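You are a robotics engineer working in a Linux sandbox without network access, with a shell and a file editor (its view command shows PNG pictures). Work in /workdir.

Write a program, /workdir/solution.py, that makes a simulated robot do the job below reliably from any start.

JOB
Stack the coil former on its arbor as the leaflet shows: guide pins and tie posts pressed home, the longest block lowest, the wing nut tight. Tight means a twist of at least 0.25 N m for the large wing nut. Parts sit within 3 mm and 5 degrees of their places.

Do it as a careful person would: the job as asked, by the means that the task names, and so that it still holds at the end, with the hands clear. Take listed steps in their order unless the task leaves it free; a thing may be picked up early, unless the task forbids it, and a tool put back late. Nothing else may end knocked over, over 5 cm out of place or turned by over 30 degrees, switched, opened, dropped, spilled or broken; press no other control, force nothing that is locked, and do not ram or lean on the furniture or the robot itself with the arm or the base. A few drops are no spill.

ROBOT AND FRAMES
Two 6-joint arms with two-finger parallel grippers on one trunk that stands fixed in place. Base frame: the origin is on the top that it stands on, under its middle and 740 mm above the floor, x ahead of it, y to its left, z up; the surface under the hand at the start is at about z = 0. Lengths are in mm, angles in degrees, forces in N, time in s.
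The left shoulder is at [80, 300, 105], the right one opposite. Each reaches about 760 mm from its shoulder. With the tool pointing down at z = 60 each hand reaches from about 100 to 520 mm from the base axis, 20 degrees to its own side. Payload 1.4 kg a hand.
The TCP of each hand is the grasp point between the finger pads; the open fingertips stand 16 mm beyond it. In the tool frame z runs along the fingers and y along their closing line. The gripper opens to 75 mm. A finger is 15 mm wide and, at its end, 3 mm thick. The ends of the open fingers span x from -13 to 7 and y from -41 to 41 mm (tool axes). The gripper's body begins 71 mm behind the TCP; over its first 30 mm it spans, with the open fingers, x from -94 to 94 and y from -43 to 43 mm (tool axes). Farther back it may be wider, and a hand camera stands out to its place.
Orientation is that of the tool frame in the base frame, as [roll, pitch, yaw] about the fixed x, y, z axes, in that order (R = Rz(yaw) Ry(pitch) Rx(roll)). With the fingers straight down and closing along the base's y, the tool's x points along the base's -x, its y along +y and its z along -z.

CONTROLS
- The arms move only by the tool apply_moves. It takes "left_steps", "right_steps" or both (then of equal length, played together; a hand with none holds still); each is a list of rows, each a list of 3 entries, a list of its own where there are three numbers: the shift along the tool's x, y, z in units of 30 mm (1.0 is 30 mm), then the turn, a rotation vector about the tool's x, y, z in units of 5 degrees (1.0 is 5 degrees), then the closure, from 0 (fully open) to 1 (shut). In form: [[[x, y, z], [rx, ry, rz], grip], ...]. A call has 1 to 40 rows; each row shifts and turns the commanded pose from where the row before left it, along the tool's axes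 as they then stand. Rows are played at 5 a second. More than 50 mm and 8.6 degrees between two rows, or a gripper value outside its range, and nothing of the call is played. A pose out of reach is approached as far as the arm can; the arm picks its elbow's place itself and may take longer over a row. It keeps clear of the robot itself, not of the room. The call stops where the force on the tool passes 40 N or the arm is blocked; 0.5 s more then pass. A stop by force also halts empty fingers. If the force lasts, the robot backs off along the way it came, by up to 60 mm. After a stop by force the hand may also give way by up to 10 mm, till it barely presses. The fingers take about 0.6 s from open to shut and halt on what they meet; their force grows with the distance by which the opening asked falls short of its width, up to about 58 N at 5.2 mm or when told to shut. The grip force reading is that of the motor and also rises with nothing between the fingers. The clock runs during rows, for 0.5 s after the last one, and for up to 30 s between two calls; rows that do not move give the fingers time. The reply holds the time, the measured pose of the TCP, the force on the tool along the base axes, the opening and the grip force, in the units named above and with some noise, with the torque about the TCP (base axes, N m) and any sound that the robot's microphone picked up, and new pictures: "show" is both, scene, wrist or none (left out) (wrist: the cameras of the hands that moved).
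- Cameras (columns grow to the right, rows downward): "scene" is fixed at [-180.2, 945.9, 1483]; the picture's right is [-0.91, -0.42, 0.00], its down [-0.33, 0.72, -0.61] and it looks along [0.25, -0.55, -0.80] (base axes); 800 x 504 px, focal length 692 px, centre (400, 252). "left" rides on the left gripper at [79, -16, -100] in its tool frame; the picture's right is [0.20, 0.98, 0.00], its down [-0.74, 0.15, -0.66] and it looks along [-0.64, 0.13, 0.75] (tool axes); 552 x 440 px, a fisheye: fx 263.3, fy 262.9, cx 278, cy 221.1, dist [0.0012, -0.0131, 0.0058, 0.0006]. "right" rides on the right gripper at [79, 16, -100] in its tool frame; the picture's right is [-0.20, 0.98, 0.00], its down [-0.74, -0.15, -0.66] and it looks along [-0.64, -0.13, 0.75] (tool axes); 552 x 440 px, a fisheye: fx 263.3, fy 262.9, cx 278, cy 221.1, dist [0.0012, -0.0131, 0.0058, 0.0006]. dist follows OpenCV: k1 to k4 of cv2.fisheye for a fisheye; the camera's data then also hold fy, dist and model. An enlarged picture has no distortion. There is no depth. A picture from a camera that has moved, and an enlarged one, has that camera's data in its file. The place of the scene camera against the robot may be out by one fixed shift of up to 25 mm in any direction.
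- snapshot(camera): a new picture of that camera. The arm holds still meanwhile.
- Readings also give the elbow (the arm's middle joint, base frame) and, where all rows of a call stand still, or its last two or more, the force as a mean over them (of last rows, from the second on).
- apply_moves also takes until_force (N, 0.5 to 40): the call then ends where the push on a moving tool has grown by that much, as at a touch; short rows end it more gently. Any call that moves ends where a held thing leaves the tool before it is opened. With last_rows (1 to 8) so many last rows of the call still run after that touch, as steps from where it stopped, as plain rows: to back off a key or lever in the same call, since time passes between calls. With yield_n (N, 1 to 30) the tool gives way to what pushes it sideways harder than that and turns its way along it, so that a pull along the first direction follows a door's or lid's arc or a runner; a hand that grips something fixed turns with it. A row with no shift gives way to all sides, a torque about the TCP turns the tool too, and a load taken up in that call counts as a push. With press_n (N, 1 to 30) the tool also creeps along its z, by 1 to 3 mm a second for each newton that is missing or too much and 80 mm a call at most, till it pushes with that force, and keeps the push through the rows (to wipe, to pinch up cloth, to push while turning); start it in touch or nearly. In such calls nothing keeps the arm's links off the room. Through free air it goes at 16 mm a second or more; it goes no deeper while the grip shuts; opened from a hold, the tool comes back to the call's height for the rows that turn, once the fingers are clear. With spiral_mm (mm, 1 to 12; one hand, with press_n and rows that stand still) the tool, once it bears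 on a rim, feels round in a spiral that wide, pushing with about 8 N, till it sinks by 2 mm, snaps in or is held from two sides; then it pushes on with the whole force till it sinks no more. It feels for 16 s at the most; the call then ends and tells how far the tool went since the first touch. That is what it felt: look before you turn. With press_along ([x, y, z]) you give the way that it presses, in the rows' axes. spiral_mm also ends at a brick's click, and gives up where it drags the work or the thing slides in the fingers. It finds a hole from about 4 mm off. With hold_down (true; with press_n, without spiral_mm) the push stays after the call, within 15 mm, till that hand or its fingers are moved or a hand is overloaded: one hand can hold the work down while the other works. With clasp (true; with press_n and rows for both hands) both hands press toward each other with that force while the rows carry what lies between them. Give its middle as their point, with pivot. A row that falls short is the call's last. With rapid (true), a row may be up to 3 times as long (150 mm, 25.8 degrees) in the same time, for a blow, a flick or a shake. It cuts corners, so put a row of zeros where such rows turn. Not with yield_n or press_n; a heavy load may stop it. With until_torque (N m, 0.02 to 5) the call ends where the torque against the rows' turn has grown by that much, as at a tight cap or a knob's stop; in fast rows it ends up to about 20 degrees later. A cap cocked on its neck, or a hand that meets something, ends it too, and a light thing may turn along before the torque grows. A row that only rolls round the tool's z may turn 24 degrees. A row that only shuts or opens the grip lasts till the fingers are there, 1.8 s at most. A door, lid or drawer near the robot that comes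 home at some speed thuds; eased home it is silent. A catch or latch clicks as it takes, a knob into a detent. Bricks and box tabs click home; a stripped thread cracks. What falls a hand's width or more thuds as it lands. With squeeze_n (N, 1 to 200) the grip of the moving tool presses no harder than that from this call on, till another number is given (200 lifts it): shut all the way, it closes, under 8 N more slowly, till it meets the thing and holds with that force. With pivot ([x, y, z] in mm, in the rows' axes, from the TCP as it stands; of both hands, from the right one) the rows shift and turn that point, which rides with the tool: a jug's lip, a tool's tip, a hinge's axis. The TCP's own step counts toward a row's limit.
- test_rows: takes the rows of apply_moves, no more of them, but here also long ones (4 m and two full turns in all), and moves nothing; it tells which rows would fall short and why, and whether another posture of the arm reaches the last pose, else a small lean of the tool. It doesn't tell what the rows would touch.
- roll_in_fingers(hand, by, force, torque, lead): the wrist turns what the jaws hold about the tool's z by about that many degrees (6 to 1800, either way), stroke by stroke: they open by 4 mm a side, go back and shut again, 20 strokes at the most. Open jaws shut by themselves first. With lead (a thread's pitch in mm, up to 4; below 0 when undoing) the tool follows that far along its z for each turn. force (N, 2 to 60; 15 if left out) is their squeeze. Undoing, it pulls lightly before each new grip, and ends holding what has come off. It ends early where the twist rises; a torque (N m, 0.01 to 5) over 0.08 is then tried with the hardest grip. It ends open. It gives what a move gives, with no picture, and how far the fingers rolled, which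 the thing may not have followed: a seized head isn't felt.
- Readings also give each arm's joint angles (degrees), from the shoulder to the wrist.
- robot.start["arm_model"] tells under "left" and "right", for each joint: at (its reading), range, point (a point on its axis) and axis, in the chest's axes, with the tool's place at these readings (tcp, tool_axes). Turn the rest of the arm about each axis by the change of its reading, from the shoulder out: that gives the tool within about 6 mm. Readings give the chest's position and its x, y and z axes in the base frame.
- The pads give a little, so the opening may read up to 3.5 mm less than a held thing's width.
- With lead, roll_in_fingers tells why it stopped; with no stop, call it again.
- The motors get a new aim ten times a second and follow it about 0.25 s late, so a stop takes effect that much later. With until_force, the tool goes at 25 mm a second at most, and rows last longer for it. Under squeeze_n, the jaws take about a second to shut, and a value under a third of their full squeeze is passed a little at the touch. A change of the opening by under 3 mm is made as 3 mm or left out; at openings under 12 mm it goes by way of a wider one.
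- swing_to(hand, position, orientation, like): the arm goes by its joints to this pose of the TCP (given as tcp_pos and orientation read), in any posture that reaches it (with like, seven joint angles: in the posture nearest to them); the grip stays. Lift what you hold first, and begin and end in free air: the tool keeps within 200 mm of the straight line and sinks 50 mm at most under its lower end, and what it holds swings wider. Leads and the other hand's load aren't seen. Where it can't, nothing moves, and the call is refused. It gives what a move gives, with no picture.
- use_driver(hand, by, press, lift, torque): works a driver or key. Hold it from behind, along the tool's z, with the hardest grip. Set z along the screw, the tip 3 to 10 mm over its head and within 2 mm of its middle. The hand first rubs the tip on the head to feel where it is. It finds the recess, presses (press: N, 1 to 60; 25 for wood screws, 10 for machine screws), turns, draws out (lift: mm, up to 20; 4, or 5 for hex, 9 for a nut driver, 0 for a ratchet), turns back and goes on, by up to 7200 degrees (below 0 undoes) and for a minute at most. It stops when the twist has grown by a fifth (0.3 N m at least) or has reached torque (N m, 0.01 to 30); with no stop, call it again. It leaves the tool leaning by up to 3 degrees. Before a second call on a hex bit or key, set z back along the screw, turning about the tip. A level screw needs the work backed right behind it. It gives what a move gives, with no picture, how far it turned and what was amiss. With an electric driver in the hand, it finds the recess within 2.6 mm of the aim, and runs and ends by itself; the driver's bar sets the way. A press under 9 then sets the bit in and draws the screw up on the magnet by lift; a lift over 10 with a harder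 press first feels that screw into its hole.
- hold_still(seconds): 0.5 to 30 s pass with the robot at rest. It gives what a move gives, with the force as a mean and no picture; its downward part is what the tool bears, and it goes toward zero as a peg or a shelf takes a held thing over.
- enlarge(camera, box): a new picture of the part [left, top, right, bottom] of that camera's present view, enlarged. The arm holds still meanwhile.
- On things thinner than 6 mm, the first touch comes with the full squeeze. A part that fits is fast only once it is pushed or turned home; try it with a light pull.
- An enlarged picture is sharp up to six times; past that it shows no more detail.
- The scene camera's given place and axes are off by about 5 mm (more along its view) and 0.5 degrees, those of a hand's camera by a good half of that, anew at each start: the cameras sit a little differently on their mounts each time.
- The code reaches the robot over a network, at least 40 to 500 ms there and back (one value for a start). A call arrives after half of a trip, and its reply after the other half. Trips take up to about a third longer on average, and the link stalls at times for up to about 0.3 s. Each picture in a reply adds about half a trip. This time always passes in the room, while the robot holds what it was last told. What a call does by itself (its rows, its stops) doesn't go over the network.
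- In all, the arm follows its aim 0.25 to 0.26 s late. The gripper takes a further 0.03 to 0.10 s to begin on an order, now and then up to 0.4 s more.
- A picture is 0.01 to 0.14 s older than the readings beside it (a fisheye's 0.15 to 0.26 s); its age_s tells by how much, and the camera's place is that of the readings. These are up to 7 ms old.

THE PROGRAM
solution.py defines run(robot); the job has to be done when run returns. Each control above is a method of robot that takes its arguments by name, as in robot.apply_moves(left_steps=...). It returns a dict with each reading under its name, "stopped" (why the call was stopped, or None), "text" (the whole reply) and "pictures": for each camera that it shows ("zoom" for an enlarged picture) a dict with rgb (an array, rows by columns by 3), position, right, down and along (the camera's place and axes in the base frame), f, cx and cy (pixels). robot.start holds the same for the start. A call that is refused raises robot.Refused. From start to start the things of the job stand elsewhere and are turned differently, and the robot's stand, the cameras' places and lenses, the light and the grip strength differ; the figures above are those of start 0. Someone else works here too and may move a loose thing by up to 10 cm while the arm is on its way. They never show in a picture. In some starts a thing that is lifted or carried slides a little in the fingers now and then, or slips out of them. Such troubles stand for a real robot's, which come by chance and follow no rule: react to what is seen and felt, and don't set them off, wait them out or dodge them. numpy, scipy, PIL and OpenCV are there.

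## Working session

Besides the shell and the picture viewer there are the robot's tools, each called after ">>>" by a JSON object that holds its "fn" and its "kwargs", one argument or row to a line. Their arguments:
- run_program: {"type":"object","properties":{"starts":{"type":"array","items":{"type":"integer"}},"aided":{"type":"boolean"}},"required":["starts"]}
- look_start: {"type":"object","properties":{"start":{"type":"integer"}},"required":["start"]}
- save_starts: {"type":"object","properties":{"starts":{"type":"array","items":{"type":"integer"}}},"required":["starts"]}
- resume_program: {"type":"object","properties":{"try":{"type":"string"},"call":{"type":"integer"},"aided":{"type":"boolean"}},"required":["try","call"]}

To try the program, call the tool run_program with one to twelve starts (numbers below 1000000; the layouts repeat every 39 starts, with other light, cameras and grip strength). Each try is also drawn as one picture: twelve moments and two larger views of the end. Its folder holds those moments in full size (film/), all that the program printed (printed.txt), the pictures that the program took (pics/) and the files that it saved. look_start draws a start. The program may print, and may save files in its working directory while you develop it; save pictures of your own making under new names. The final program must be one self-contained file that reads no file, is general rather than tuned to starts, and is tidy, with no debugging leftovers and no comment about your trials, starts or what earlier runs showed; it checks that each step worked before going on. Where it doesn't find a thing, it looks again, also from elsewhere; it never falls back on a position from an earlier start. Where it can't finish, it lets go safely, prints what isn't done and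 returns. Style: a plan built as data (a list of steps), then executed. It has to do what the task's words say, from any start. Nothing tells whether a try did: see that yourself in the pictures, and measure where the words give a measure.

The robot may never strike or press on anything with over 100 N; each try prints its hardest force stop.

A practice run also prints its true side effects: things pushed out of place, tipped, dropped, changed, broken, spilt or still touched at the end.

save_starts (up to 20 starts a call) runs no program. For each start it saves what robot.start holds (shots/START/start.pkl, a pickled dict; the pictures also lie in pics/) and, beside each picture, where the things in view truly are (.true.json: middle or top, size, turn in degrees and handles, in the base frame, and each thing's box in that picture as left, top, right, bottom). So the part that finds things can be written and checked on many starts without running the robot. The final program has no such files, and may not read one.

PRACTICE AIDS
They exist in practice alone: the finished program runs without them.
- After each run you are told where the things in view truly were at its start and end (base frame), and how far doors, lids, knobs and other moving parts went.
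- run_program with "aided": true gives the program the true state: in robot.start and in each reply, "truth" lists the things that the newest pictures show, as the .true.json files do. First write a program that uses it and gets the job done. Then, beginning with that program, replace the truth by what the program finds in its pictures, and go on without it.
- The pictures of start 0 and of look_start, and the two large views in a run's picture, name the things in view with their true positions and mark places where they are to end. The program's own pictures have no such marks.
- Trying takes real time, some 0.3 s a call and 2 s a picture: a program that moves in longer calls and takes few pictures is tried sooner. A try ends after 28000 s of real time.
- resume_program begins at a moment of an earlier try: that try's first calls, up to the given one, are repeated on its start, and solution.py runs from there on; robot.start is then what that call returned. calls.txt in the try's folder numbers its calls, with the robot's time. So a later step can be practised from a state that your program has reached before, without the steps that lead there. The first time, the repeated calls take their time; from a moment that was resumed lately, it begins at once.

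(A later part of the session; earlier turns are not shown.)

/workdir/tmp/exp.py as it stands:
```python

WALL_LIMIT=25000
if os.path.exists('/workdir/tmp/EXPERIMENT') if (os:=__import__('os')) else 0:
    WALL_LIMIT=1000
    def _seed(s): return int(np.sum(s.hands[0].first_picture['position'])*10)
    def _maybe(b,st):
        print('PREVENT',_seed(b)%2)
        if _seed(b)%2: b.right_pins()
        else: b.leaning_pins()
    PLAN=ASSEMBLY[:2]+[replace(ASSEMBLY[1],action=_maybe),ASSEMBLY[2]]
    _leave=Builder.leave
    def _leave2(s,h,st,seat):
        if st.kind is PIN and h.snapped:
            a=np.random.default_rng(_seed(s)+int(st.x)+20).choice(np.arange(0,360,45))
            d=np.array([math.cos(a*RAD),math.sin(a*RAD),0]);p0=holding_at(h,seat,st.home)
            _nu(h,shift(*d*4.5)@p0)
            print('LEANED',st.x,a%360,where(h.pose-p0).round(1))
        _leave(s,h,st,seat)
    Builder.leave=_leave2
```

```bash
cd /workdir; dev/build.sh dev/dbg.py tmp/exp.py; wc -l src/*.py; cat src/85_steps.py
```

```text
2508 solution.py
   103 src/10_geometry.py
   117 src/20_shapes.py
   127 src/30_kinematics.py
   194 src/40_hand.py
   259 src/50_vision.py
   142 src/55_things.py
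   151 src/60_space.py
   106 src/65_search.py
   275 src/70_world.py
   193 src/75_grasps.py
   282 src/80_handling.py
   361 src/85_steps.py
    58 src/90_plan.py
  2368 total
# -------------------------------------------------------------------------------------------- seating the parts

HOLE_DEPTH = 10.0
PIN_TOPS = 108 - HOLE_DEPTH
LEAN = 1.4                              # how far a pin's top may be off for a hole to find it
THREAD = 99.0                           # the height at which the thread takes the nut
TIGHT = 0.55                            # N m: well over what is asked, as the arm's friction is in the reading
STALL = 0.3
STROKE = 97.0                           # as far as a hand can swing round the nut
PITCH = 1.5


def height(hand, seat):
    """How far the hand's load is above its seat."""
    return (inverse(seat) @ hand.load)[Z, 3]


def off_centre(hand, seat):
    return norm(where(inverse(seat) @ hand.load)[:2])


def holding_at(hand, seat, heights):
    """The tool's poses that have the load so far above its seat."""
    return shift(z=heights) @ seat @ inverse(hand.hold)


def dip(hand, seat, rim, depth, sway):
    """Lift the load clear of a rim and lower it so far past it.  The wrist sways first, which frees sticking joints."""
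    tools = holding_at(hand, seat, rim + np.array([10, 3, -depth]))
    axis = joint_axes(links(hand.joints, hand.side), hand.side)[4] @ tools[0, :3, :3]
    hand.line(tools[0] @ twist([0, 0, 0, *sway * axis]), *tools[1:], pace=GENTLE, free=False, rest=1)


def aim_anew(hand, seat, aim, attempt):
    """Move the aim against the side on which the load has come down beside its seat; less with each attempt."""
    miss = where(inverse(seat) @ hand.load)[:2].clip(-4, 4)
    return aim @ shift(*-miss * max(1 / (attempt + 2), 0.3))


def rub(hand, seat, radius):
    """Slide the load round in a narrowing spiral under a light push, so that it drops past what it has caught on."""
    share, level = np.linspace(0, 1, 57), height(hand, seat)
    reach, angle = radius * np.minimum(7 * share, 1.1 * (1 - share)), 7 * math.pi * share
    tools = shift(reach * np.cos(angle), reach * np.sin(angle)) @ holding_at(hand, seat, level - 1)
    strain = deflection(hand.joints, hand.side, (0, 0, -3), carry(seat, (0, 0, level)))
    hand.follow(hand.model.joints(tools), radius / 2.5, free=False, strain=strain, rest=0)
    hand.push(holding_at(hand, seat, height(hand, seat)), (0, 0, 0), where(seat))


def nudge(hand, tool):
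    """Move the tool sideways to a place close by, aiming against each miss that friction leaves."""
    aim = tool
    for _ in range(5):
        hand.line(aim, pace=GENTLE, free=False, rest=1)
        miss = where(hand.pose - tool)[:2]
        if norm(miss) < 0.6:
            return
        aim = shift(*-0.5 * miss.clip(-2, 2)) @ aim


def swing(hand, axis, tool, angles, pace, rest=0, **options):
    """Take the hand round an axis from one angle to another, which count from this pose of the tool."""
    path = hand.model.joints(about(axis, np.linspace(*angles, 10)[1:]) @ tool)
    hand.follow(path, pace, free=False, rest=rest, rapid=pace > TRAVEL, **options)


def stroke(hand, axis, tool, start, briskly, enough):
    """Grip the nut at the start angle and turn it toward zero; where it stalls, go on bit by bit up to enough torque.

    Returns the angle and the torque reached, and whether the fingers kept a proper hold.
    """
    if start < STROKE - 8:
        swing(hand, axis, tool, (STROKE, start), TRAVEL)
    hand.prepare_grip(0)
    try:
        swing(hand, axis, tool, (start, 0), BRISK if briskly else 14, until_torque=STALL)
        end, trials = 0, 0
    except Setback:
        end, trials = yaw_of(hand.pose @ inverse(tool)), 3
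    while end > -17 and abs(hand.torque[Z]) < enough and (trials > 0 or abs(hand.torque[Z]) > 0.6 * STALL):
        end, trials = end - np.clip((enough + 0.15 - abs(hand.torque[Z])) / STIFFNESS[-1] / RAD, 1.5, 3), trials - 1
        with contextlib.suppress(Setback):
            hand.follow([hand.model.joints(about(axis, end) @ tool)], free=False, rest=0)
    torque, has_held = abs(hand.torque[Z]), hand.opening > 15
    with contextlib.suppress(Setback):
        hand.relax()
    hand.prepare_grip(OPEN)
    return end, torque, has_held


class Builder(Handler):
    """Seats the parts on the arbor."""

    def present(self, step):
        """Fetch the step's part and hold it over its seat, in sight of both cameras."""
        hand, placing = self.fetch(step)
        seat = placing.seat
        above = hand.model.joints(holding_at(hand, seat, step.rim + np.array([25, 18, 10])))
        self.park(hand.partner)
        self.go(hand, above[np.argmax(np.minimum(leeway(above), 3))])
        self.check_grip(hand)
        way_down = hand.model.joints(holding_at(hand, seat, np.linspace(step.rim, placing.low, 4)))
        self.watch(hand, carry(seat, (0, 0, step.rim + 5)), way_down)
        self.sight_load(hand, watched=True)
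        return hand, placing

    def enter_hole(self, hand, seat):
        """Lower a pin or a post into the mouth of its hole; where it catches, rub it in, or lift it and aim anew."""
        def is_seen_inside():
            self.sight_load(hand, watched=True)
            return height(hand, seat) < -1.5 and off_centre(hand, seat) < 1.3

        aim = seat
        for attempt in range(6):
            dip(hand, aim, 0, 5, 3 * (-1) ** attempt)
            aim = aim_anew(hand, seat, aim, attempt)
            if hand.snapped or is_seen_inside():
                return
            level = height(hand, seat)
            if off_centre(hand, seat) < 2 or attempt % 2:
                rub(hand, seat, 3)
                if hand.snapped or height(hand, seat) < level - 4.5 or is_seen_inside() or off_centre(hand, seat) < 0.6:
                    return
        raise Setback(f"the {hand.held.kind.name} does not go into its hole")

    def pass_rim(self, hand, seat, rim):
        """Lower the load over the end of the shaft, or of the pins, which may lean; where it catches, aim anew."""
        aim, whim = seat, np.random.default_rng(self.setbacks)
        for attempt in range(10 if rim == SHAFT else 3 + self.setbacks):
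            if rim == SHAFT:
                dip(hand, aim @ shift(*whim.normal(0, 0.1 * attempt, 2)), rim, 11, 3 * (-1) ** attempt)
                aim = aim_anew(hand, seat, aim, attempt)
            else:
                dip(hand, seat @ turn(Z, attempt // 2 * 2.2 * (-1) ** attempt), rim, 11, 0)
            self.check_grip(hand)
            if height(hand, seat) > rim - 6 and attempt % 4 == 3:
                rub(hand, seat, 3)
            if height(hand, seat) < rim - 6:
                return
            if attempt % 2 == 0:
                dip(hand, seat, rim, -2.5, 0)
                self.sight_load(hand, watched=True)
        raise Setback(f"the {hand.held.kind.name} does not go on")

    def sight_seated(self, thing, seat, heights, hands, enough=0.4):
        """See how high, and how far turned, a part sits on the arbor; returns the height."""
        kind, shape = thing.kind, thing.kind.shape
        target = carry(seat, shape.middle + (0, 0, np.mean(heights)))
        views = [self.true_view(hand, target, 130 + np.ptp(heights), shift(*target)) for hand in hands]
        guesses = []
        for level in heights:
            turns_freely = kind is NUT or abs(level - PIN_TOPS) < 2
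            guesses += [shift(z=level) @ seat @ turn(Z, by)
                        for by in (np.arange(-90, 90, 250 / shape.radius) if turns_freely else (0,))]
        start, spread = shift(z=np.mean(heights)) @ seat, (0.7, 0.7, 5 + np.ptp(heights), 2, 2, 200)
        found = join(shape, start, shift(*target), spread, views, guesses, 2, self.blockers(thing))
        if found.support < enough:
            raise Setback(f"the {kind.name} does not show on the arbor")
        thing.pose = found.pose
        return (inverse(seat) @ found.pose)[Z, 3]

    def is_home(self, thing, seat, step, start, enough=0.4):
        """Whether a part that was let go at the height start now sits where it should."""
        heights = np.arange(step.home - 2, max(start, step.home) + 3, 2.5)
        thing.placed = self.sight_seated(thing, seat, heights, self.hands, enough) < step.home + step.slack
        if thing.placed and thing.kind is not NUT:
            thing.pose = shift(z=step.home) @ seat
        return thing.placed

    def leave(self, hand, step, seat):
        """Let the load go; unless it has snapped home, see that it has sunk to its place."""
        thing, start = hand.held, height(hand, seat)
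        self.let_go(hand).pose = shift(z=step.home) @ seat
        thing.placed = hand.snapped
        self.withdraw(hand)
        if not thing.placed and not self.is_home(thing, seat, step, start):
            raise Setback(f"the {step.kind.name} sits too high")

    def press_in(self, step):
        """Set a pin or a post in its hole, and press harder and harder till it is heard to snap home."""
        hand = self.holder()
        if not hand and any(self.depth(step, thing.pose) > 1 for thing in self.spare(step.kind)):
            hand = self.seize(self.choose(step))
        elif not (hand and hand.snapped):
            hand, placing = self.present(step)
            self.enter_hole(hand, placing.seat)
        seat = shift(*carry(self.arbor.pose, (step.x, 0, 0))) @ turn(Z, yaw_of(hand.load))
        pressed = holding_at(hand, seat, step.home)
        for force in (9, 18, 26, 34):
            if not hand.snapped:
                hand.push(pressed, (0, 0, -force), where(seat))
        hand.push(pressed, (0, 0, 0), where(seat))
        if not hand.snapped:
            raise Setback(f"the {step.kind.name} does not snap in")
        self.leave(hand, step, seat)

    def roomiest(self, thing, tools, moves, opening, bonus):
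        """The hand, and the one of these tool poses, with the most room to work at a thing on the arbor."""
        bonus = bonus + np.random.default_rng(self.setbacks).uniform(0, 3 * self.setbacks, len(tools))
        ways = {hand: self.room(hand, [thing]).best_way(tools, moves, opening, bonus) for hand in self.hands}
        hand = max(ways, key=lambda hand: ways[hand][0])
        if ways[hand][1] is None:
            raise Setback(f"no hand has room at the {thing.kind.name}")
        return hand, tools[ways[hand][1]]

    def leaning_pins(self):
        """Look at the seated guide pins from two sides; returns those that lean too far, each with its pose."""
        arbor, views, leaning = self.arbor.pose, [], []
        target = carry(arbor, (0, 0, PIN_TOPS / 2))
        for hand in self.hands:
            self.park(hand)
        for hand in self.hands:
            diagonal = arbor[:3, X] - hand.side * arbor[:3, Y]
            self.go(hand, Space(self, hand).vantage(target, (220, 260, 300), lambda joints, sight: (
                abs(steepness(sight) - 25 - 3 * self.setbacks) + 50 * abs(sight @ diagonal)
                + 0.05 * norm(joints - REST)), self.bodies()), OPEN)
            views.append(self.true_view(hand, target, 190, shift(*target)))
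        for pin in self.all(PIN):
            foot = pin.pose @ shift(z=HOLE_DEPTH / 2)
            guesses = [foot @ turn(X, a) @ turn(Y, b) @ shift(z=-HOLE_DEPTH / 2)
                       for a, b in itertools.product(np.linspace(-3, 3, 5), repeat=2)]
            found = best_of(fit(PIN.shape, pin.pose, foot, (0.3, 0.3, 0.3, 3, 3, 0.01), views, self.bodies([pin]),
                                guess=guess) for guess in guesses)
            if found.support > 0.5 and norm(found.pose[:2, Z] - arbor[:2, Z]) * PIN_TOPS > LEAN:
                leaning.append((pin, found.pose))
        return leaning

    def set_upright(self, pin, pose, excess):
        """Take a seated pin that stands at this pose by its top, and turn it upright and by a share further."""
        headings, leans = grid(np.arange(0, 360, 10), np.arange(20, 71, 10))
        tools, opening = pose @ shift(z=101) @ tool_pose(headings, leans) @ shift(z=-10), ajar(PIN, 16)
        hand, tool = self.roomiest(pin, tools, shift(z=(0, 0, 20, ABOVE)), [0] + 3 * [opening], -abs(leans - 45) / 10)
        self.park(hand.partner)
        self.go(hand, hand.model.joints(shift(z=ABOVE) @ tool), opening)
        for rise in (15, 0):
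            self.true_view(hand, pin.middle, 190, tool)
            hand.line(shift(z=rise) @ tool, pace=GENTLE)
        hand.grip(0)
        if abs(hand.opening - PIN.width) > 3:
            raise Setback("the fingers did not close well on the leaning pin")
        grip = inverse(pose) @ tool @ shift(*where(inverse(tool) @ hand.pose) * (1, 0, 1))
        nudge(hand, between(pose, pin.pose, [1 + excess])[0] @ grip)
        hand.prepare_grip(opening)
        self.withdraw(hand)

    def right_pins(self, _step=None):
        """Set the guide pins upright till neither is seen to lean too far; aim further past upright in each round."""
        for excess in (0.1, 0.4, 0.7, 1.0, 0.5):
            leaning = self.leaning_pins()
            if not leaning:
                return
            for pin, pose in leaning:
                self.set_upright(pin, pose, excess)

    def stack(self, step):
        """Thread a part over the shaft, and over the guide pins if it goes so low, and lower it to its place."""
        hand, placing = self.present(step)
        for rim in (SHAFT, PIN_TOPS):
            if rim > step.home:
                self.pass_rim(hand, placing.seat, rim)
        level = height(hand, placing.seat)
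        if level > placing.low + 3:
            self.slide(hand, shift(z=level) @ placing.seat, placing.low + 1 - level)
        self.leave(hand, step, placing.seat)

    def inspect_seat(self, thing, step):
        """Look from two sides whether a part is on the step's seat; it is lost if it doesn't show there."""
        seat = self.arbor.pose @ shift(step.x)
        target = carry(seat, (0, 0, step.home + 2 * step.kind.shape.middle[Z] + 2))
        thing.pose, self.last_seen = None, target
        for hand in self.hands:
            self.park(hand)
        for hand in self.hands:
            with contextlib.suppress(Setback):
                self.go(hand, Space(self, hand).vantage(target, (220, 260, 300), lambda joints, sight: (
                    abs(steepness(sight) - 25 - 5 * self.setbacks) + 0.05 * norm(joints - REST)), self.bodies()), OPEN)
        with contextlib.suppress(Setback):
            self.is_home(thing, seat, step, step.rim, enough=0.5)

    def free(self, hand):
        """Get an empty hand away from whatever it is round or next to."""
        if hand.closure == 1:
            hand.prepare_grip(min(hand.opening + 14, OPEN))
        if Space(self, hand, floor=0).clearance(hand.joints, hand.opening) < 8:
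            self.withdraw(hand)

    def recover(self, step):
        """After a setback: ease the arms, get the empty hands clear, and find out where the step's parts are."""
        for hand in self.hands:
            hand.relax()
            if hand.has_dropped:
                self.mislay(self.let_go(hand))
            if not hand.held:
                self.free(hand)
        hand = self.holder()
        if hand:
            depth = self.depth(step, hand.load)
            if step.kind.is_flat and depth > SHAFT - PIN_TOPS - 7:
                self.lift(hand, step)
                self.put_down(hand, plan_regrasp(self, hand, step))
                self.right_pins()
            elif self.setbacks % (6 if step.kind is PIN else 3) == 0 and not depth:
                self.put_down(hand, plan_regrasp(self, hand, step))
            return
        doubtful = [thing for thing in self.spare(step.kind) if self.depth(step, thing.pose)]
        if self.last_seen is not None and norm((self.last_seen - carry(self.arbor.pose, (step.x, 0, 0)))[:2]) < 30:
            doubtful += self.lost(step.kind)
        if doubtful:
            self.inspect_seat(doubtful[0], step)
        if self.lost(step.kind):
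            self.find_lost()

    def plan_turning(self, nut, step):
        """The hand that turns the nut, and its pose at the end of a stroke for a nut at height zero."""
        axis = self.arbor.pose
        headings, leans = grid(np.arange(0, 360, 10), np.arange(10, 56, 5))
        tools = shift(*where(axis)) @ shift(z=20) @ turn(Z, headings) @ [pinch(lean, 5) for lean in leans]
        moves = np.vstack([about(axis, *grid(np.linspace(-20, STROKE + 3, 4), (step.home, THREAD + 2))),
                           about(axis, [STROKE / 2], THREAD + 25)])
        return self.roomiest(nut, tools, moves, OPEN, -abs(leans - 20) / 2)

    def screw_down(self, step):
        """Turn the nut tight in strokes of about a quarter turn, gripping its neck and its wings' tips by turns."""
        nut, axis = self.all(NUT)[0], self.arbor.pose
        hand, tool = self.plan_turning(nut, step)
        level, stalls, unseen = min((inverse(axis) @ nut.pose)[Z, 3], THREAD), 0, math.inf
        self.park(hand.partner)
        self.go(hand, hand.model.joints(about(axis, STROKE / 2, level + 25) @ tool), OPEN)
        self.true_view(hand, nut.middle, 150, nut.pose)
        hand.line(about(axis, STROKE / 2, level) @ tool)
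        end = STROKE / 2
        for _ in range(40):
            start, briskly = STROKE, level > step.home + 0.9 and not stalls
            must_look = unseen >= 3 or not briskly
            swing(hand, axis, shift(z=level) @ tool, (end, STROKE), BRISK if briskly else TRAVEL, rest=2 * must_look)
            if must_look:
                seen = self.sight_seated(nut, axis, level + np.array([-2, 0, 2]), [hand])
                level += 0.3 * np.clip(seen - level, -3, 3)
                start, unseen = min((yaw_of(nut.pose) - yaw_of(tool, Y) - 25) % 90 + 25, STROKE), 0
            enough = TIGHT - 0.05 * stalls
            end, torque, has_held = stroke(hand, axis, shift(z=level) @ tool, start, briskly, enough)
            level -= PITCH * (start - end) / 360
            unseen += 1 if end == 0 and has_held else math.inf
            if torque >= enough and level < step.home + step.slack:
                return self.withdraw(hand)
            stalls += torque > STALL
            if stalls > 3:
                break
        raise Setback("the nut does not get tight on the stack")

    def retire(self, step):
        """Lay down whatever is still held for this step, and take both hands clear."""
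        with contextlib.suppress(Setback):
            if self.holder() and not self.depth(step, self.holder().load):
                self.put_down(self.holder(), plan_regrasp(self, self.holder(), step))
        for hand in self.hands * 3:                     # an arm that is stopped on its way tries again
            with contextlib.suppress(Setback):
                if hand.held:
                    self.let_go(hand)
                self.free(hand)
                self.park(hand)
```

>>> {"fn": "run_program", "kwargs": {
  "starts": [510,514,517,521,525,530,537,539,540,541,543,545],
  "aided": true
}}

```text
start 510: the program ran to its end; ended at 349 s after 157 calls; force stops 0; side effects: none; picture: runs/037_start510/film.png
truly, at the start (base frame, mm): cheek plate middle [245.0, 207.0, 17.0], turned 13.0 degrees; red former block middle [448.0, -602.0, 6.0], turned 96.0 degrees; cheek plate middle [265.0, 122.0, 17.0], turned 13.0 degrees; yellow former block middle [488.0, -194.0, 6.0], turned -28.0 degrees; cheek plate middle [285.0, 36.0, 17.0], turned 13.0 degrees; green former block middle [599.0, -527.0, 6.0], turned 117.0 degrees; cheek plate middle [381.0, 239.0, 17.0], turned 13.0 degrees; blue former block middle [334.0, -429.0, 6.0], turned -142.0 degrees; cheek plate middle [401.0, 154.0, 17.0], turned 13.0 degrees; white former block middle [293.0, -288.0, 6.0], turned -121.0 degrees; cheek plate middle [421.0, 69.0, 17.0], turned 13.0 degrees; guide pin middle [445.0, -298.0, 59.0], turned -91.0 degrees; guide pin middle [495.0, -299.0, 59.0], turned -91.0 degrees; brass tie post middle [235.0, -48.0, 7.0], turned 168.0 degrees; brass tie post middle [509.0, -360.0, 7.0], turned -160.0 degrees; large wing nut middle [209.0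, -366.0, 11.0], turned -91.0 degrees
truly, at the end (base frame, mm): cheek plate middle [245.0, 207.0, 17.0], turned 13.0 degrees; red former block middle [448.0, -602.0, 6.0], turned 96.0 degrees; cheek plate middle [265.0, 122.0, 17.0], turned 13.0 degrees; yellow former block middle [488.0, -194.0, 6.0], turned -28.0 degrees; cheek plate middle [385.0, -135.0, 51.0], turned 91.0 degrees; green former block middle [599.0, -527.0, 6.0], turned 117.0 degrees; cheek plate middle [381.0, 239.0, 17.0], turned 13.0 degrees; blue former block middle [334.0, -429.0, 6.0], turned -142.0 degrees; cheek plate middle [401.0, 154.0, 17.0], turned 13.0 degrees; white former block middle [293.0, -288.0, 6.0], turned -121.0 degrees; cheek plate middle [421.0, 69.0, 17.0], turned 13.0 degrees; guide pin middle [385.0, -155.0, 92.0], turned -91.0 degrees; guide pin middle [385.0, -115.0, 93.0], turned -167.0 degrees; brass tie post middle [235.0, -48.0, 7.0], turned 168.0 degrees; brass tie post middle [509.0, -360.0, 7.0], turned -160.0 degrees; large wing nut middle [209.0, -366.0, 11.0], turned -91.0 degrees
155 338s The coil former is stacked and its nut is tight. | setbacks 0 | wall 492 cpu 46

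start 514: the program ran to its end; ended at 591 s after 260 calls; force stops 0; side effects: none; picture: runs/037_start514/film.png
truly, at the start (base frame, mm): cheek plate middle [223.0, 259.0, 17.0], turned 10.0 degrees; red former block middle [496.0, -431.0, 6.0], turned 107.0 degrees; cheek plate middle [239.0, 173.0, 17.0], turned 10.0 degrees; yellow former block middle [176.0, -229.0, 6.0], turned 130.0 degrees; cheek plate middle [255.0, 87.0, 17.0], turned 10.0 degrees; green former block middle [151.0, -376.0, 6.0], turned -37.0 degrees; cheek plate middle [361.0, 285.0, 17.0], turned 10.0 degrees; blue former block middle [236.0, -527.0, 6.0], turned 39.0 degrees; cheek plate middle [377.0, 198.0, 17.0], turned 10.0 degrees; white former block middle [350.0, -438.0, 6.0], turned -43.0 degrees; cheek plate middle [392.0, 112.0, 17.0], turned 10.0 degrees; guide pin middle [433.0, -220.0, 59.0], turned -113.0 degrees; guide pin middle [478.0, -240.0, 59.0], turned -113.0 degrees; brass tie post middle [363.0, -306.0, 7.0], turned 180.0 degrees; brass tie post middle [231.0, -20.0, 7.0], turned 25.0 degrees; large wing nut middle [471.0, -145.0, 11.0], turned -38.0 degrees
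truly, at the end (base frame, mm): cheek plate middle [223.0, 259.0, 17.0], turned 10.0 degrees; red former block middle [496.0, -431.0, 6.0], turned 107.0 degrees; cheek plate middle [239.0, 173.0, 17.0], turned 10.0 degrees; yellow former block middle [176.0, -229.0, 6.0], turned 130.0 degrees; cheek plate middle [124.0, -80.0, 3.0], turned -119.0 degrees; green former block middle [151.0, -376.0, 6.0], turned -37.0 degrees; cheek plate middle [361.0, 285.0, 17.0], turned 10.0 degrees; blue former block middle [236.0, -527.0, 6.0], turned 39.0 degrees; cheek plate middle [385.0, -85.0, 51.0], turned -90.0 degrees; white former block middle [350.0, -438.0, 6.0], turned -43.0 degrees; cheek plate middle [392.0, 112.0, 17.0], turned 10.0 degrees; guide pin middle [385.0, -105.0, 93.0], turned -44.0 degrees; guide pin middle [385.0, -65.0, 92.0], turned -120.0 degrees; brass tie post middle [363.0, -306.0, 7.0], turned 180.0 degrees; large wing nut middle [471.0, -145.0, 11.0], turned -38.0 degrees; ribbed plate rest middle [308.0, 186.0, 7.0], turned -80.0 degrees
258 583s The coil former is stacked and its nut is tight. | setbacks 1 | wall 681 cpu 66

start 517: the program ran to its end; ended at 626 s after 303 calls; force stops 0; side effects: none; picture: runs/037_start517/film.png
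truly, at the start (base frame, mm): cheek plate middle [340.0, 479.0, 17.0], turned -24.0 degrees; red former block middle [586.0, -325.0, 6.0], turned 129.0 degrees; cheek plate middle [304.0, 399.0, 17.0], turned -24.0 degrees; yellow former block middle [289.0, 139.0, 6.0], turned -132.0 degrees; cheek plate middle [268.0, 319.0, 17.0], turned -24.0 degrees; green former block middle [449.0, -123.0, 6.0], turned 28.0 degrees; cheek plate middle [468.0, 422.0, 17.0], turned -24.0 degrees; blue former block middle [265.0, -300.0, 6.0], turned 85.0 degrees; cheek plate middle [432.0, 342.0, 17.0], turned -24.0 degrees; white former block middle [256.0, -194.0, 6.0], turned 42.0 degrees; cheek plate middle [396.0, 262.0, 17.0], turned -24.0 degrees; guide pin middle [305.0, -112.0, 59.0], turned -90.0 degrees; guide pin middle [355.0, -111.0, 59.0], turned -90.0 degrees; brass tie post middle [321.0, -8.0, 7.0], turned -122.0 degrees; brass tie post middle [212.0, -330.0, 7.0], turned 84.0 degrees; large wing nut middle [482.0, 12.0, 11.0], turned 13.0 degrees
truly, at the end (base frame, mm): cheek plate middle [385.0, 65.0, 51.0], turned -90.0 degrees; red former block middle [586.0, -325.0, 6.0], turned 129.0 degrees; cheek plate middle [192.0, 164.0, 3.0], turned -89.0 degrees; yellow former block middle [289.0, 139.0, 6.0], turned -132.0 degrees; cheek plate middle [268.0, 319.0, 17.0], turned -24.0 degrees; green former block middle [449.0, -123.0, 6.0], turned 28.0 degrees; cheek plate middle [468.0, 422.0, 17.0], turned -24.0 degrees; blue former block middle [265.0, -300.0, 6.0], turned 85.0 degrees; cheek plate middle [432.0, 342.0, 17.0], turned -24.0 degrees; white former block middle [256.0, -194.0, 6.0], turned 42.0 degrees; cheek plate middle [396.0, 262.0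, 17.0], turned -24.0 degrees; guide pin middle [385.0, 45.0, 92.0], turned -2.0 degrees; guide pin middle [385.0, 85.0, 92.0], turned -117.0 degrees; brass tie post middle [321.0, -8.0, 7.0], turned -122.0 degrees; brass tie post middle [212.0, -330.0, 7.0], turned 84.0 degrees; large wing nut middle [482.0, 12.0, 11.0], turned 13.0 degrees
301 616s The coil former is stacked and its nut is tight. | setbacks 4 | wall 820 cpu 76

start 521: the program ran to its end; ended at 401 s after 177 calls; force stops 0; side effects: none; picture: runs/037_start521/film.png
truly, at the start (base frame, mm): cheek plate middle [328.0, 450.0, 17.0], turned 8.0 degrees; red former block middle [538.0, -234.0, 6.0], turned -38.0 degrees; cheek plate middle [340.0, 363.0, 17.0], turned 8.0 degrees; yellow former block middle [451.0, -374.0, 6.0], turned -83.0 degrees; cheek plate middle [353.0, 276.0, 17.0], turned 8.0 degrees; green former block middle [444.0, -145.0, 6.0], turned -102.0 degrees; cheek plate middle [466.0, 470.0, 17.0], turned 8.0 degrees; blue former block middle [164.0, -236.0, 6.0], turned -52.0 degrees; cheek plate middle [479.0, 383.0, 17.0], turned 8.0 degrees; white former block middle [195.0, 47.0, 6.0], turned -110.0 degrees; cheek plate middle [491.0, 296.0, 17.0], turned 8.0 degrees; guide pin middle [314.0, -158.0, 59.0], turned -68.0 degrees; guide pin middle [360.0, -138.0, 59.0], turned -68.0 degrees; brass tie post middle [480.0, -32.0, 7.0], turned 63.0 degrees; brass tie post middle [290.0, 184.0, 7.0], turned -53.0 degrees; large wing nut middle [248.0, 124.0, 11.0], turned -169.0 degrees
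truly, at the end (base frame, mm): cheek plate middle [328.0, 450.0, 17.0], turned 8.0 degrees; red former block middle [538.0, -234.0, 6.0], turned -38.0 degrees; cheek plate middle [340.0, 363.0, 17.0], turned 8.0 degrees; yellow former block middle [451.0, -374.0, 6.0], turned -83.0 degrees; cheek plate middle [385.0, 65.0, 51.0], turned -91.0 degrees; green former block middle [444.0, -145.0, 6.0], turned -102.0 degrees; cheek plate middle [466.0, 470.0, 17.0], turned 8.0 degrees; blue former block middle [164.0, -236.0, 6.0], turned -52.0 degrees; cheek plate middle [479.0, 383.0, 17.0], turned 8.0 degrees; white former block middle [195.0, 47.0, 6.0], turned -110.0 degrees; cheek plate middle [491.0, 296.0, 17.0], turned 8.0 degrees; guide pin middle [385.0, 45.0, 92.0], turned 0.0 degrees; guide pin middle [385.0, 85.0, 92.0], turned -118.0 degrees; brass tie post middle [480.0, -32.0, 7.0], turned 63.0 degrees; brass tie post middle [290.0, 184.0, 7.0], turned -53.0 degrees; large wing nut middle [248.0, 124.0, 11.0], turned -169.0 degrees
175 392s The coil former is stacked and its nut is tight. | setbacks 0 | wall 495 cpu 45

start 525: the program ran to its end; ended at 595 s after 243 calls; force stops 0; side effects: none; picture: runs/037_start525/film.png
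truly, at the start (base frame, mm): cheek plate middle [244.0, 339.0, 17.0], turned 20.0 degrees; red former block middle [572.0, -262.0, 6.0], turned 149.0 degrees; cheek plate middle [273.0, 256.0, 17.0], turned 20.0 degrees; yellow former block middle [208.0, 40.0, 6.0], turned 73.0 degrees; cheek plate middle [303.0, 173.0, 17.0], turned 20.0 degrees; green former block middle [486.0, -105.0, 6.0], turned 168.0 degrees; cheek plate middle [376.0, 385.0, 17.0], turned 20.0 degrees; blue former block middle [205.0, -357.0, 6.0], turned -176.0 degrees; cheek plate middle [405.0, 303.0, 17.0], turned 20.0 degrees; white former block middle [453.0, -334.0, 6.0], turned -8.0 degrees; cheek plate middle [435.0, 220.0, 17.0], turned 20.0 degrees; guide pin middle [347.0, -175.0, 59.0], turned -86.0 degrees; guide pin middle [397.0, -171.0, 59.0], turned -86.0 degrees; brass tie post middle [189.0, -259.0, 7.0], turned 9.0 degrees; brass tie post middle [452.0, 23.0, 7.0], turned 106.0 degrees; large wing nut middle [157.0, -122.0, 11.0], turned -55.0 degrees
truly, at the end (base frame, mm): cheek plate middle [244.0, 339.0, 17.0], turned 20.0 degrees; red former block middle [572.0, -262.0, 6.0], turned 149.0 degrees; cheek plate middle [122.0, 76.0, 3.0], turned -31.0 degrees; yellow former block middle [208.0, 40.0, 6.0], turned 73.0 degrees; cheek plate middle [385.0, -36.0, 51.0], turned -90.0 degrees; green former block middle [486.0, -105.0, 6.0], turned 168.0 degrees; cheek plate middle [376.0, 385.0, 17.0], turned 20.0 degrees; blue former block middle [205.0, -357.0, 6.0], turned -176.0 degrees; cheek plate middle [405.0, 303.0, 17.0], turned 20.0 degrees; white former block middle [453.0, -334.0, 6.0], turned -8.0 degrees; cheek plate middle [435.0, 220.0, 17.0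], turned 20.0 degrees; guide pin middle [385.0, -55.0, 92.0], turned -75.0 degrees; guide pin middle [385.0, -15.0, 92.0], turned -165.0 degrees; brass tie post middle [189.0, -259.0, 7.0], turned 9.0 degrees; brass tie post middle [452.0, 23.0, 7.0], turned 106.0 degrees; large wing nut middle [157.0, -122.0, 11.0], turned -55.0 degrees
241 585s The coil former is stacked and its nut is tight. | setbacks 2 | wall 767 cpu 59

start 530: the program ran to its end; ended at 408 s after 199 calls; force stops 0; side effects: none; picture: runs/037_start530/film.png
truly, at the start (base frame, mm): cheek plate middle [272.0, 350.0, 17.0], turned 3.0 degrees; red former block middle [110.0, -99.0, 6.0], turned -5.0 degrees; cheek plate middle [276.0, 262.0, 17.0], turned 3.0 degrees; yellow former block middle [190.0, -230.0, 6.0], turned 117.0 degrees; cheek plate middle [280.0, 175.0, 17.0], turned 3.0 degrees; green former block middle [483.0, -326.0, 6.0], turned -99.0 degrees; cheek plate middle [411.0, 357.0, 17.0], turned 3.0 degrees; blue former block middle [398.0, -266.0, 6.0], turned 56.0 degrees; cheek plate middle [416.0, 269.0, 17.0], turned 3.0 degrees; white former block middle [423.0, 63.0, 6.0], turned -86.0 degrees; cheek plate middle [420.0, 182.0, 17.0], turned 3.0 degrees; guide pin middle [308.0, -161.0, 59.0], turned -103.0 degrees; guide pin middle [357.0, -172.0, 59.0], turned -103.0 degrees; brass tie post middle [152.0, 91.0, 7.0], turned 37.0 degrees; brass tie post middle [211.0, -327.0, 7.0], turned -1.0 degrees; large wing nut middle [410.0, -23.0, 11.0], turned 29.0 degrees
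truly, at the end (base frame, mm): cheek plate middle [272.0, 350.0, 17.0], turned 3.0 degrees; red former block middle [110.0, -99.0, 6.0], turned -5.0 degrees; cheek plate middle [276.0, 262.0, 17.0], turned 3.0 degrees; yellow former block middle [190.0, -230.0, 6.0], turned 117.0 degrees; cheek plate middle [335.0, 15.0, 51.0], turned -89.0 degrees; green former block middle [483.0, -326.0, 6.0], turned -99.0 degrees; cheek plate middle [411.0, 357.0, 17.0], turned 3.0 degrees; blue former block middle [398.0, -266.0, 6.0], turned 56.0 degrees; cheek plate middle [416.0, 269.0, 17.0], turned 3.0 degrees; white former block middle [423.0, 63.0, 6.0], turned -86.0 degrees; cheek plate middle [420.0, 182.0, 17.0], turned 3.0 degrees; guide pin middle [335.0, -5.0, 92.0], turned -13.0 degrees; guide pin middle [335.0, 36.0, 92.0], turned -123.0 degrees; brass tie post middle [211.0, -327.0, 7.0], turned -1.0 degrees; large wing nut middle [410.0, -23.0, 11.0], turned 29.0 degrees; ribbed plate rest middle [346.0, 266.0, 7.0], turned -87.0 degrees
197 399s The coil former is stacked and its nut is tight. | setbacks 1 | wall 580 cpu 53

start 537: the program ran to its end; ended at 420 s after 166 calls; force stops 0; side effects: none; picture: runs/037_start537/film.png
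truly, at the start (base frame, mm): cheek plate middle [210.0, 351.0, 17.0], turned 3.0 degrees; red former block middle [487.0, -420.0, 6.0], turned -109.0 degrees; cheek plate middle [215.0, 263.0, 17.0], turned 3.0 degrees; yellow former block middle [430.0, 2.0, 6.0], turned -22.0 degrees; cheek plate middle [220.0, 176.0, 17.0], turned 3.0 degrees; green former block middle [260.0, -282.0, 6.0], turned 179.0 degrees; cheek plate middle [350.0, 359.0, 17.0], turned 3.0 degrees; blue former block middle [194.0, -213.0, 6.0], turned 160.0 degrees; cheek plate middle [355.0, 271.0, 17.0], turned 3.0 degrees; white former block middle [360.0, -367.0, 6.0], turned -81.0 degrees; cheek plate middle [360.0, 184.0, 17.0], turned 3.0 degrees; guide pin middle [408.0, -185.0, 59.0], turned -53.0 degrees; guide pin middle [448.0, -155.0, 59.0], turned -53.0 degrees; brass tie post middle [346.0, 86.0, 7.0], turned 144.0 degrees; brass tie post middle [467.0, 101.0, 7.0], turned -123.0 degrees; large wing nut middle [198.0, 57.0, 11.0], turned 145.0 degrees
truly, at the end (base frame, mm): cheek plate middle [210.0, 351.0, 17.0], turned 3.0 degrees; red former block middle [487.0, -420.0, 6.0], turned -109.0 degrees; cheek plate middle [215.0, 263.0, 17.0], turned 3.0 degrees; yellow former block middle [430.0, 2.0, 6.0], turned -22.0 degrees; cheek plate middle [220.0, 176.0, 17.0], turned 3.0 degrees; green former block middle [260.0, -282.0, 6.0], turned 179.0 degrees; cheek plate middle [350.0, 359.0, 17.0], turned 3.0 degrees; blue former block middle [194.0, -213.0, 6.0], turned 160.0 degrees; cheek plate middle [335.0, -35.0, 51.0], turned -91.0 degrees; white former block middle [360.0, -367.0, 6.0], turned -81.0 degrees; cheek plate middle [360.0, 184.0, 17.0], turned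 3.0 degrees; guide pin middle [335.0, -55.0, 92.0], turned -74.0 degrees; guide pin middle [335.0, -15.0, 92.0], turned -44.0 degrees; brass tie post middle [346.0, 86.0, 7.0], turned 144.0 degrees; brass tie post middle [467.0, 101.0, 7.0], turned -123.0 degrees; large wing nut middle [198.0, 57.0, 11.0], turned 145.0 degrees
164 410s The coil former is stacked and its nut is tight. | setbacks 0 | wall 531 cpu 45

start 539: the program ran to its end; ended at 445 s after 211 calls; force stops 0; side effects: none; picture: runs/037_start539/film.png
truly, at the start (base frame, mm): cheek plate middle [200.0, 396.0, 17.0], turned 4.0 degrees; red former block middle [421.0, -367.0, 6.0], turned -25.0 degrees; cheek plate middle [205.0, 308.0, 17.0], turned 4.0 degrees; yellow former block middle [121.0, -13.0, 6.0], turned -88.0 degrees; cheek plate middle [211.0, 221.0, 17.0], turned 4.0 degrees; green former block middle [524.0, -236.0, 6.0], turned 144.0 degrees; cheek plate middle [340.0, 405.0, 17.0], turned 4.0 degrees; blue former block middle [182.0, -308.0, 6.0], turned 47.0 degrees; cheek plate middle [345.0, 317.0, 17.0], turned 4.0 degrees; white former block middle [255.0, 67.0, 6.0], turned 140.0 degrees; cheek plate middle [350.0, 229.0, 17.0], turned 4.0 degrees; guide pin middle [291.0, -116.0, 59.0], turned -81.0 degrees; guide pin middle [341.0, -108.0, 59.0], turned -81.0 degrees; brass tie post middle [411.0, 49.0, 7.0], turned -123.0 degrees; brass tie post middle [366.0, -280.0, 7.0], turned 173.0 degrees; large wing nut middle [432.0, -73.0, 11.0], turned 119.0 degrees
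truly, at the end (base frame, mm): cheek plate middle [200.0, 396.0, 17.0], turned 4.0 degrees; red former block middle [421.0, -367.0, 6.0], turned -25.0 degrees; cheek plate middle [205.0, 308.0, 17.0], turned 4.0 degrees; yellow former block middle [121.0, -13.0, 6.0], turned -88.0 degrees; cheek plate middle [211.0, 221.0, 17.0], turned 4.0 degrees; green former block middle [524.0, -236.0, 6.0], turned 144.0 degrees; cheek plate middle [340.0, 405.0, 17.0], turned 4.0 degrees; blue former block middle [182.0, -308.0, 6.0], turned 47.0 degrees; cheek plate middle [335.0, 16.0, 51.0], turned -90.0 degrees; white former block middle [255.0, 67.0, 6.0], turned 140.0 degrees; cheek plate middle [350.0, 229.0, 17.0], turned 4.0 degrees; guide pin middle [335.0, -4.0, 92.0], turned -61.0 degrees; guide pin middle [335.0, 35.0, 92.0], turned -136.0 degrees; brass tie post middle [411.0, 49.0, 7.0], turned -123.0 degrees; brass tie post middle [366.0, -280.0, 7.0], turned 173.0 degrees; large wing nut middle [432.0, -73.0, 11.0], turned 119.0 degrees
209 436s The coil former is stacked and its nut is tight. | setbacks 2 | wall 614 cpu 60

start 540: the program ran to its end; ended at 510 s after 216 calls; force stops 0; side effects: none; picture: runs/037_start540/film.png
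truly, at the start (base frame, mm): cheek plate middle [306.0, 442.0, 17.0], turned -14.0 degrees; red former block middle [451.0, -409.0, 6.0], turned 107.0 degrees; cheek plate middle [284.0, 357.0, 17.0], turned -14.0 degrees; yellow former block middle [326.0, -108.0, 6.0], turned -127.0 degrees; cheek plate middle [263.0, 272.0, 17.0], turned -14.0 degrees; green former block middle [522.0, -183.0, 6.0], turned -30.0 degrees; cheek plate middle [441.0, 408.0, 17.0], turned -14.0 degrees; blue former block middle [90.0, -137.0, 6.0], turned 69.0 degrees; cheek plate middle [420.0, 322.0, 17.0], turned -14.0 degrees; white former block middle [411.0, -259.0, 6.0], turned -151.0 degrees; cheek plate middle [399.0, 237.0, 17.0], turned -14.0 degrees; guide pin middle [434.0, -86.0, 59.0], turned -96.0 degrees; guide pin middle [483.0, -91.0, 59.0], turned -96.0 degrees; brass tie post middle [274.0, 147.0, 7.0], turned 154.0 degrees; brass tie post middle [237.0, -281.0, 7.0], turned -161.0 degrees; large wing nut middle [457.0, 35.0, 11.0], turned -111.0 degrees
truly, at the end (base frame, mm): cheek plate middle [306.0, 442.0, 17.0], turned -14.0 degrees; red former block middle [451.0, -409.0, 6.0], turned 107.0 degrees; cheek plate middle [385.0, 65.0, 51.0], turned -90.0 degrees; yellow former block middle [326.0, -108.0, 6.0], turned -127.0 degrees; cheek plate middle [263.0, 272.0, 17.0], turned -14.0 degrees; green former block middle [522.0, -183.0, 6.0], turned -30.0 degrees; cheek plate middle [441.0, 408.0, 17.0], turned -14.0 degrees; blue former block middle [90.0, -137.0, 6.0], turned 69.0 degrees; cheek plate middle [420.0, 322.0, 17.0], turned -14.0 degrees; white former block middle [411.0, -259.0, 6.0], turned -151.0 degrees; cheek plate middle [399.0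, 237.0, 17.0], turned -14.0 degrees; guide pin middle [385.0, 45.0, 92.0], turned -31.0 degrees; guide pin middle [385.0, 85.0, 92.0], turned -155.0 degrees; brass tie post middle [274.0, 147.0, 7.0], turned 154.0 degrees; brass tie post middle [237.0, -281.0, 7.0], turned -161.0 degrees; large wing nut middle [457.0, 35.0, 11.0], turned -111.0 degrees
214 500s The coil former is stacked and its nut is tight. | setbacks 1 | wall 615 cpu 52

start 541: the program ran to its end; ended at 571 s after 291 calls; force stops 0; side effects: cf pin1 is still touched; picture: runs/037_start541/film.png
truly, at the start (base frame, mm): cheek plate middle [340.0, 383.0, 17.0], turned -24.0 degrees; red former block middle [574.0, -348.0, 6.0], turned 178.0 degrees; cheek plate middle [304.0, 303.0, 17.0], turned -24.0 degrees; yellow former block middle [479.0, -79.0, 6.0], turned -63.0 degrees; cheek plate middle [268.0, 223.0, 17.0], turned -24.0 degrees; green former block middle [473.0, -173.0, 6.0], turned -172.0 degrees; cheek plate middle [468.0, 325.0, 17.0], turned -24.0 degrees; blue former block middle [214.0, -262.0, 6.0], turned -20.0 degrees; cheek plate middle [431.0, 245.0, 17.0], turned -24.0 degrees; white former block middle [349.0, -382.0, 6.0], turned 92.0 degrees; cheek plate middle [395.0, 165.0, 17.0], turned -24.0 degrees; guide pin middle [360.0, -267.0, 59.0], turned -69.0 degrees; guide pin middle [408.0, -247.0, 59.0], turned -63.0 degrees; brass tie post middle [311.0, -188.0, 7.0], turned 114.0 degrees; brass tie post middle [511.0, 64.0, 7.0], turned 37.0 degrees; large wing nut middle [273.0, 60.0, 11.0], turned 71.0 degrees
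truly, at the end (base frame, mm): cheek plate middle [340.0, 383.0, 17.0], turned -24.0 degrees; red former block middle [574.0, -348.0, 6.0], turned 178.0 degrees; cheek plate middle [304.0, 303.0, 17.0], turned -24.0 degrees; yellow former block middle [479.0, -79.0, 6.0], turned -63.0 degrees; cheek plate middle [268.0, 223.0, 17.0], turned -24.0 degrees; green former block middle [473.0, -173.0, 6.0], turned -172.0 degrees; cheek plate middle [468.0, 325.0, 17.0], turned -24.0 degrees; cheek plate middle [431.0, 245.0, 17.0], turned -24.0 degrees; white former block middle [349.0, -382.0, 6.0], turned 92.0 degrees; cheek plate middle [395.0, 165.0, 17.0], turned -24.0 degrees; guide pin middle [385.0, -55.0, 93.0], turned -74.0 degrees; guide pin middle [385.0, -13.0, 98.0], turned -126.0 degrees; brass tie post middle [511.0, 64.0, 7.0], turned 37.0 degrees; large wing nut middle [273.0, 60.0, 11.0], turned 71.0 degrees; former arbor middle [385.0, -35.0, 86.0], turned -90.0 degrees; post block middle [280.0, -90.0, 8.0], turned -90.0 degrees
291 571s TIME UP | setbacks 5 | wall 1002 cpu 76

start 543: the program ran to its end; ended at 384 s after 177 calls; force stops 0; side effects: none; picture: runs/037_start543/film.png
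truly, at the start (base frame, mm): cheek plate middle [225.0, 266.0, 17.0], turned 32.0 degrees; red former block middle [525.0, -311.0, 6.0], turned -149.0 degrees; cheek plate middle [272.0, 192.0, 17.0], turned 32.0 degrees; yellow former block middle [179.0, -144.0, 6.0], turned 4.0 degrees; cheek plate middle [319.0, 118.0, 17.0], turned 32.0 degrees; green former block middle [384.0, -491.0, 6.0], turned 151.0 degrees; cheek plate middle [343.0, 341.0, 17.0], turned 32.0 degrees; blue former block middle [213.0, -247.0, 6.0], turned 94.0 degrees; cheek plate middle [390.0, 267.0, 17.0], turned 32.0 degrees; white former block middle [458.0, -40.0, 6.0], turned 92.0 degrees; cheek plate middle [437.0, 193.0, 17.0], turned 32.0 degrees; guide pin middle [348.0, -240.0, 59.0], turned -63.0 degrees; guide pin middle [393.0, -217.0, 59.0], turned -63.0 degrees; brass tie post middle [471.0, -202.0, 7.0], turned -34.0 degrees; brass tie post middle [421.0, -372.0, 7.0], turned -22.0 degrees; large wing nut middle [246.0, -20.0, 11.0], turned -128.0 degrees
truly, at the end (base frame, mm): cheek plate middle [225.0, 266.0, 17.0], turned 32.0 degrees; red former block middle [525.0, -311.0, 6.0], turned -149.0 degrees; cheek plate middle [385.0, -85.0, 51.0], turned -90.0 degrees; yellow former block middle [179.0, -144.0, 6.0], turned 4.0 degrees; cheek plate middle [319.0, 118.0, 17.0], turned 32.0 degrees; green former block middle [384.0, -491.0, 6.0], turned 151.0 degrees; cheek plate middle [343.0, 341.0, 17.0], turned 32.0 degrees; blue former block middle [213.0, -247.0, 6.0], turned 94.0 degrees; cheek plate middle [390.0, 267.0, 17.0], turned 32.0 degrees; white former block middle [458.0, -40.0, 6.0], turned 92.0 degrees; cheek plate middle [437.0, 193.0,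 17.0], turned 32.0 degrees; guide pin middle [385.0, -105.0, 92.0], turned -61.0 degrees; guide pin middle [385.0, -65.0, 92.0], turned -133.0 degrees; brass tie post middle [471.0, -202.0, 7.0], turned -34.0 degrees; brass tie post middle [421.0, -372.0, 7.0], turned -22.0 degrees; large wing nut middle [246.0, -20.0, 11.0], turned -128.0 degrees
175 372s The coil former is stacked and its nut is tight. | setbacks 1 | wall 564 cpu 45

start 545: the program ran to its end; ended at 395 s after 152 calls; force stops 0; side effects: none; picture: runs/037_start545/film.png
truly, at the start (base frame, mm): cheek plate middle [319.0, 545.0, 17.0], turned -5.0 degrees; red former block middle [498.0, -168.0, 6.0], turned -44.0 degrees; cheek plate middle [312.0, 458.0, 17.0], turned -5.0 degrees; yellow former block middle [432.0, -274.0, 6.0], turned -21.0 degrees; cheek plate middle [304.0, 370.0, 17.0], turned -5.0 degrees; green former block middle [356.0, -30.0, 6.0], turned 65.0 degrees; cheek plate middle [459.0, 533.0, 17.0], turned -5.0 degrees; blue former block middle [202.0, -115.0, 6.0], turned 130.0 degrees; cheek plate middle [451.0, 445.0, 17.0], turned -5.0 degrees; white former block middle [266.0, -217.0, 6.0], turned -40.0 degrees; cheek plate middle [443.0, 358.0, 17.0], turned -5.0 degrees; guide pin middle [455.0, 64.0, 59.0], turned -98.0 degrees; guide pin middle [505.0, 56.0, 59.0], turned -98.0 degrees; brass tie post middle [248.0, 268.0, 7.0], turned -39.0 degrees; brass tie post middle [319.0, 138.0, 6.0], turned -48.0 degrees; large wing nut middle [133.0, 10.0, 11.0], turned -175.0 degrees
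truly, at the end (base frame, mm): cheek plate middle [319.0, 545.0, 17.0], turned -5.0 degrees; red former block middle [498.0, -168.0, 6.0], turned -44.0 degrees; cheek plate middle [385.0, 165.0, 51.0], turned -89.0 degrees; yellow former block middle [432.0, -274.0, 6.0], turned -21.0 degrees; cheek plate middle [304.0, 370.0, 17.0], turned -5.0 degrees; green former block middle [356.0, -30.0, 6.0], turned 65.0 degrees; cheek plate middle [459.0, 533.0, 17.0], turned -5.0 degrees; blue former block middle [202.0, -115.0, 6.0], turned 130.0 degrees; cheek plate middle [451.0, 445.0, 17.0], turned -5.0 degrees; white former block middle [266.0, -217.0, 6.0], turned -40.0 degrees; cheek plate middle [443.0, 358.0, 17.0], turned -5.0 degrees; guide pin middle [385.0, 145.0, 92.0], turned -74.0 degrees; guide pin middle [385.0, 185.0, 92.0], turned 166.0 degrees; brass tie post middle [248.0, 268.0, 7.0], turned -39.0 degrees; brass tie post middle [319.0, 138.0, 6.0], turned -48.0 degrees; large wing nut middle [133.0, 10.0, 11.0], turned -175.0 degrees
150 383s The coil former is stacked and its nut is tight. | setbacks 0 | wall 514 cpu 49
```

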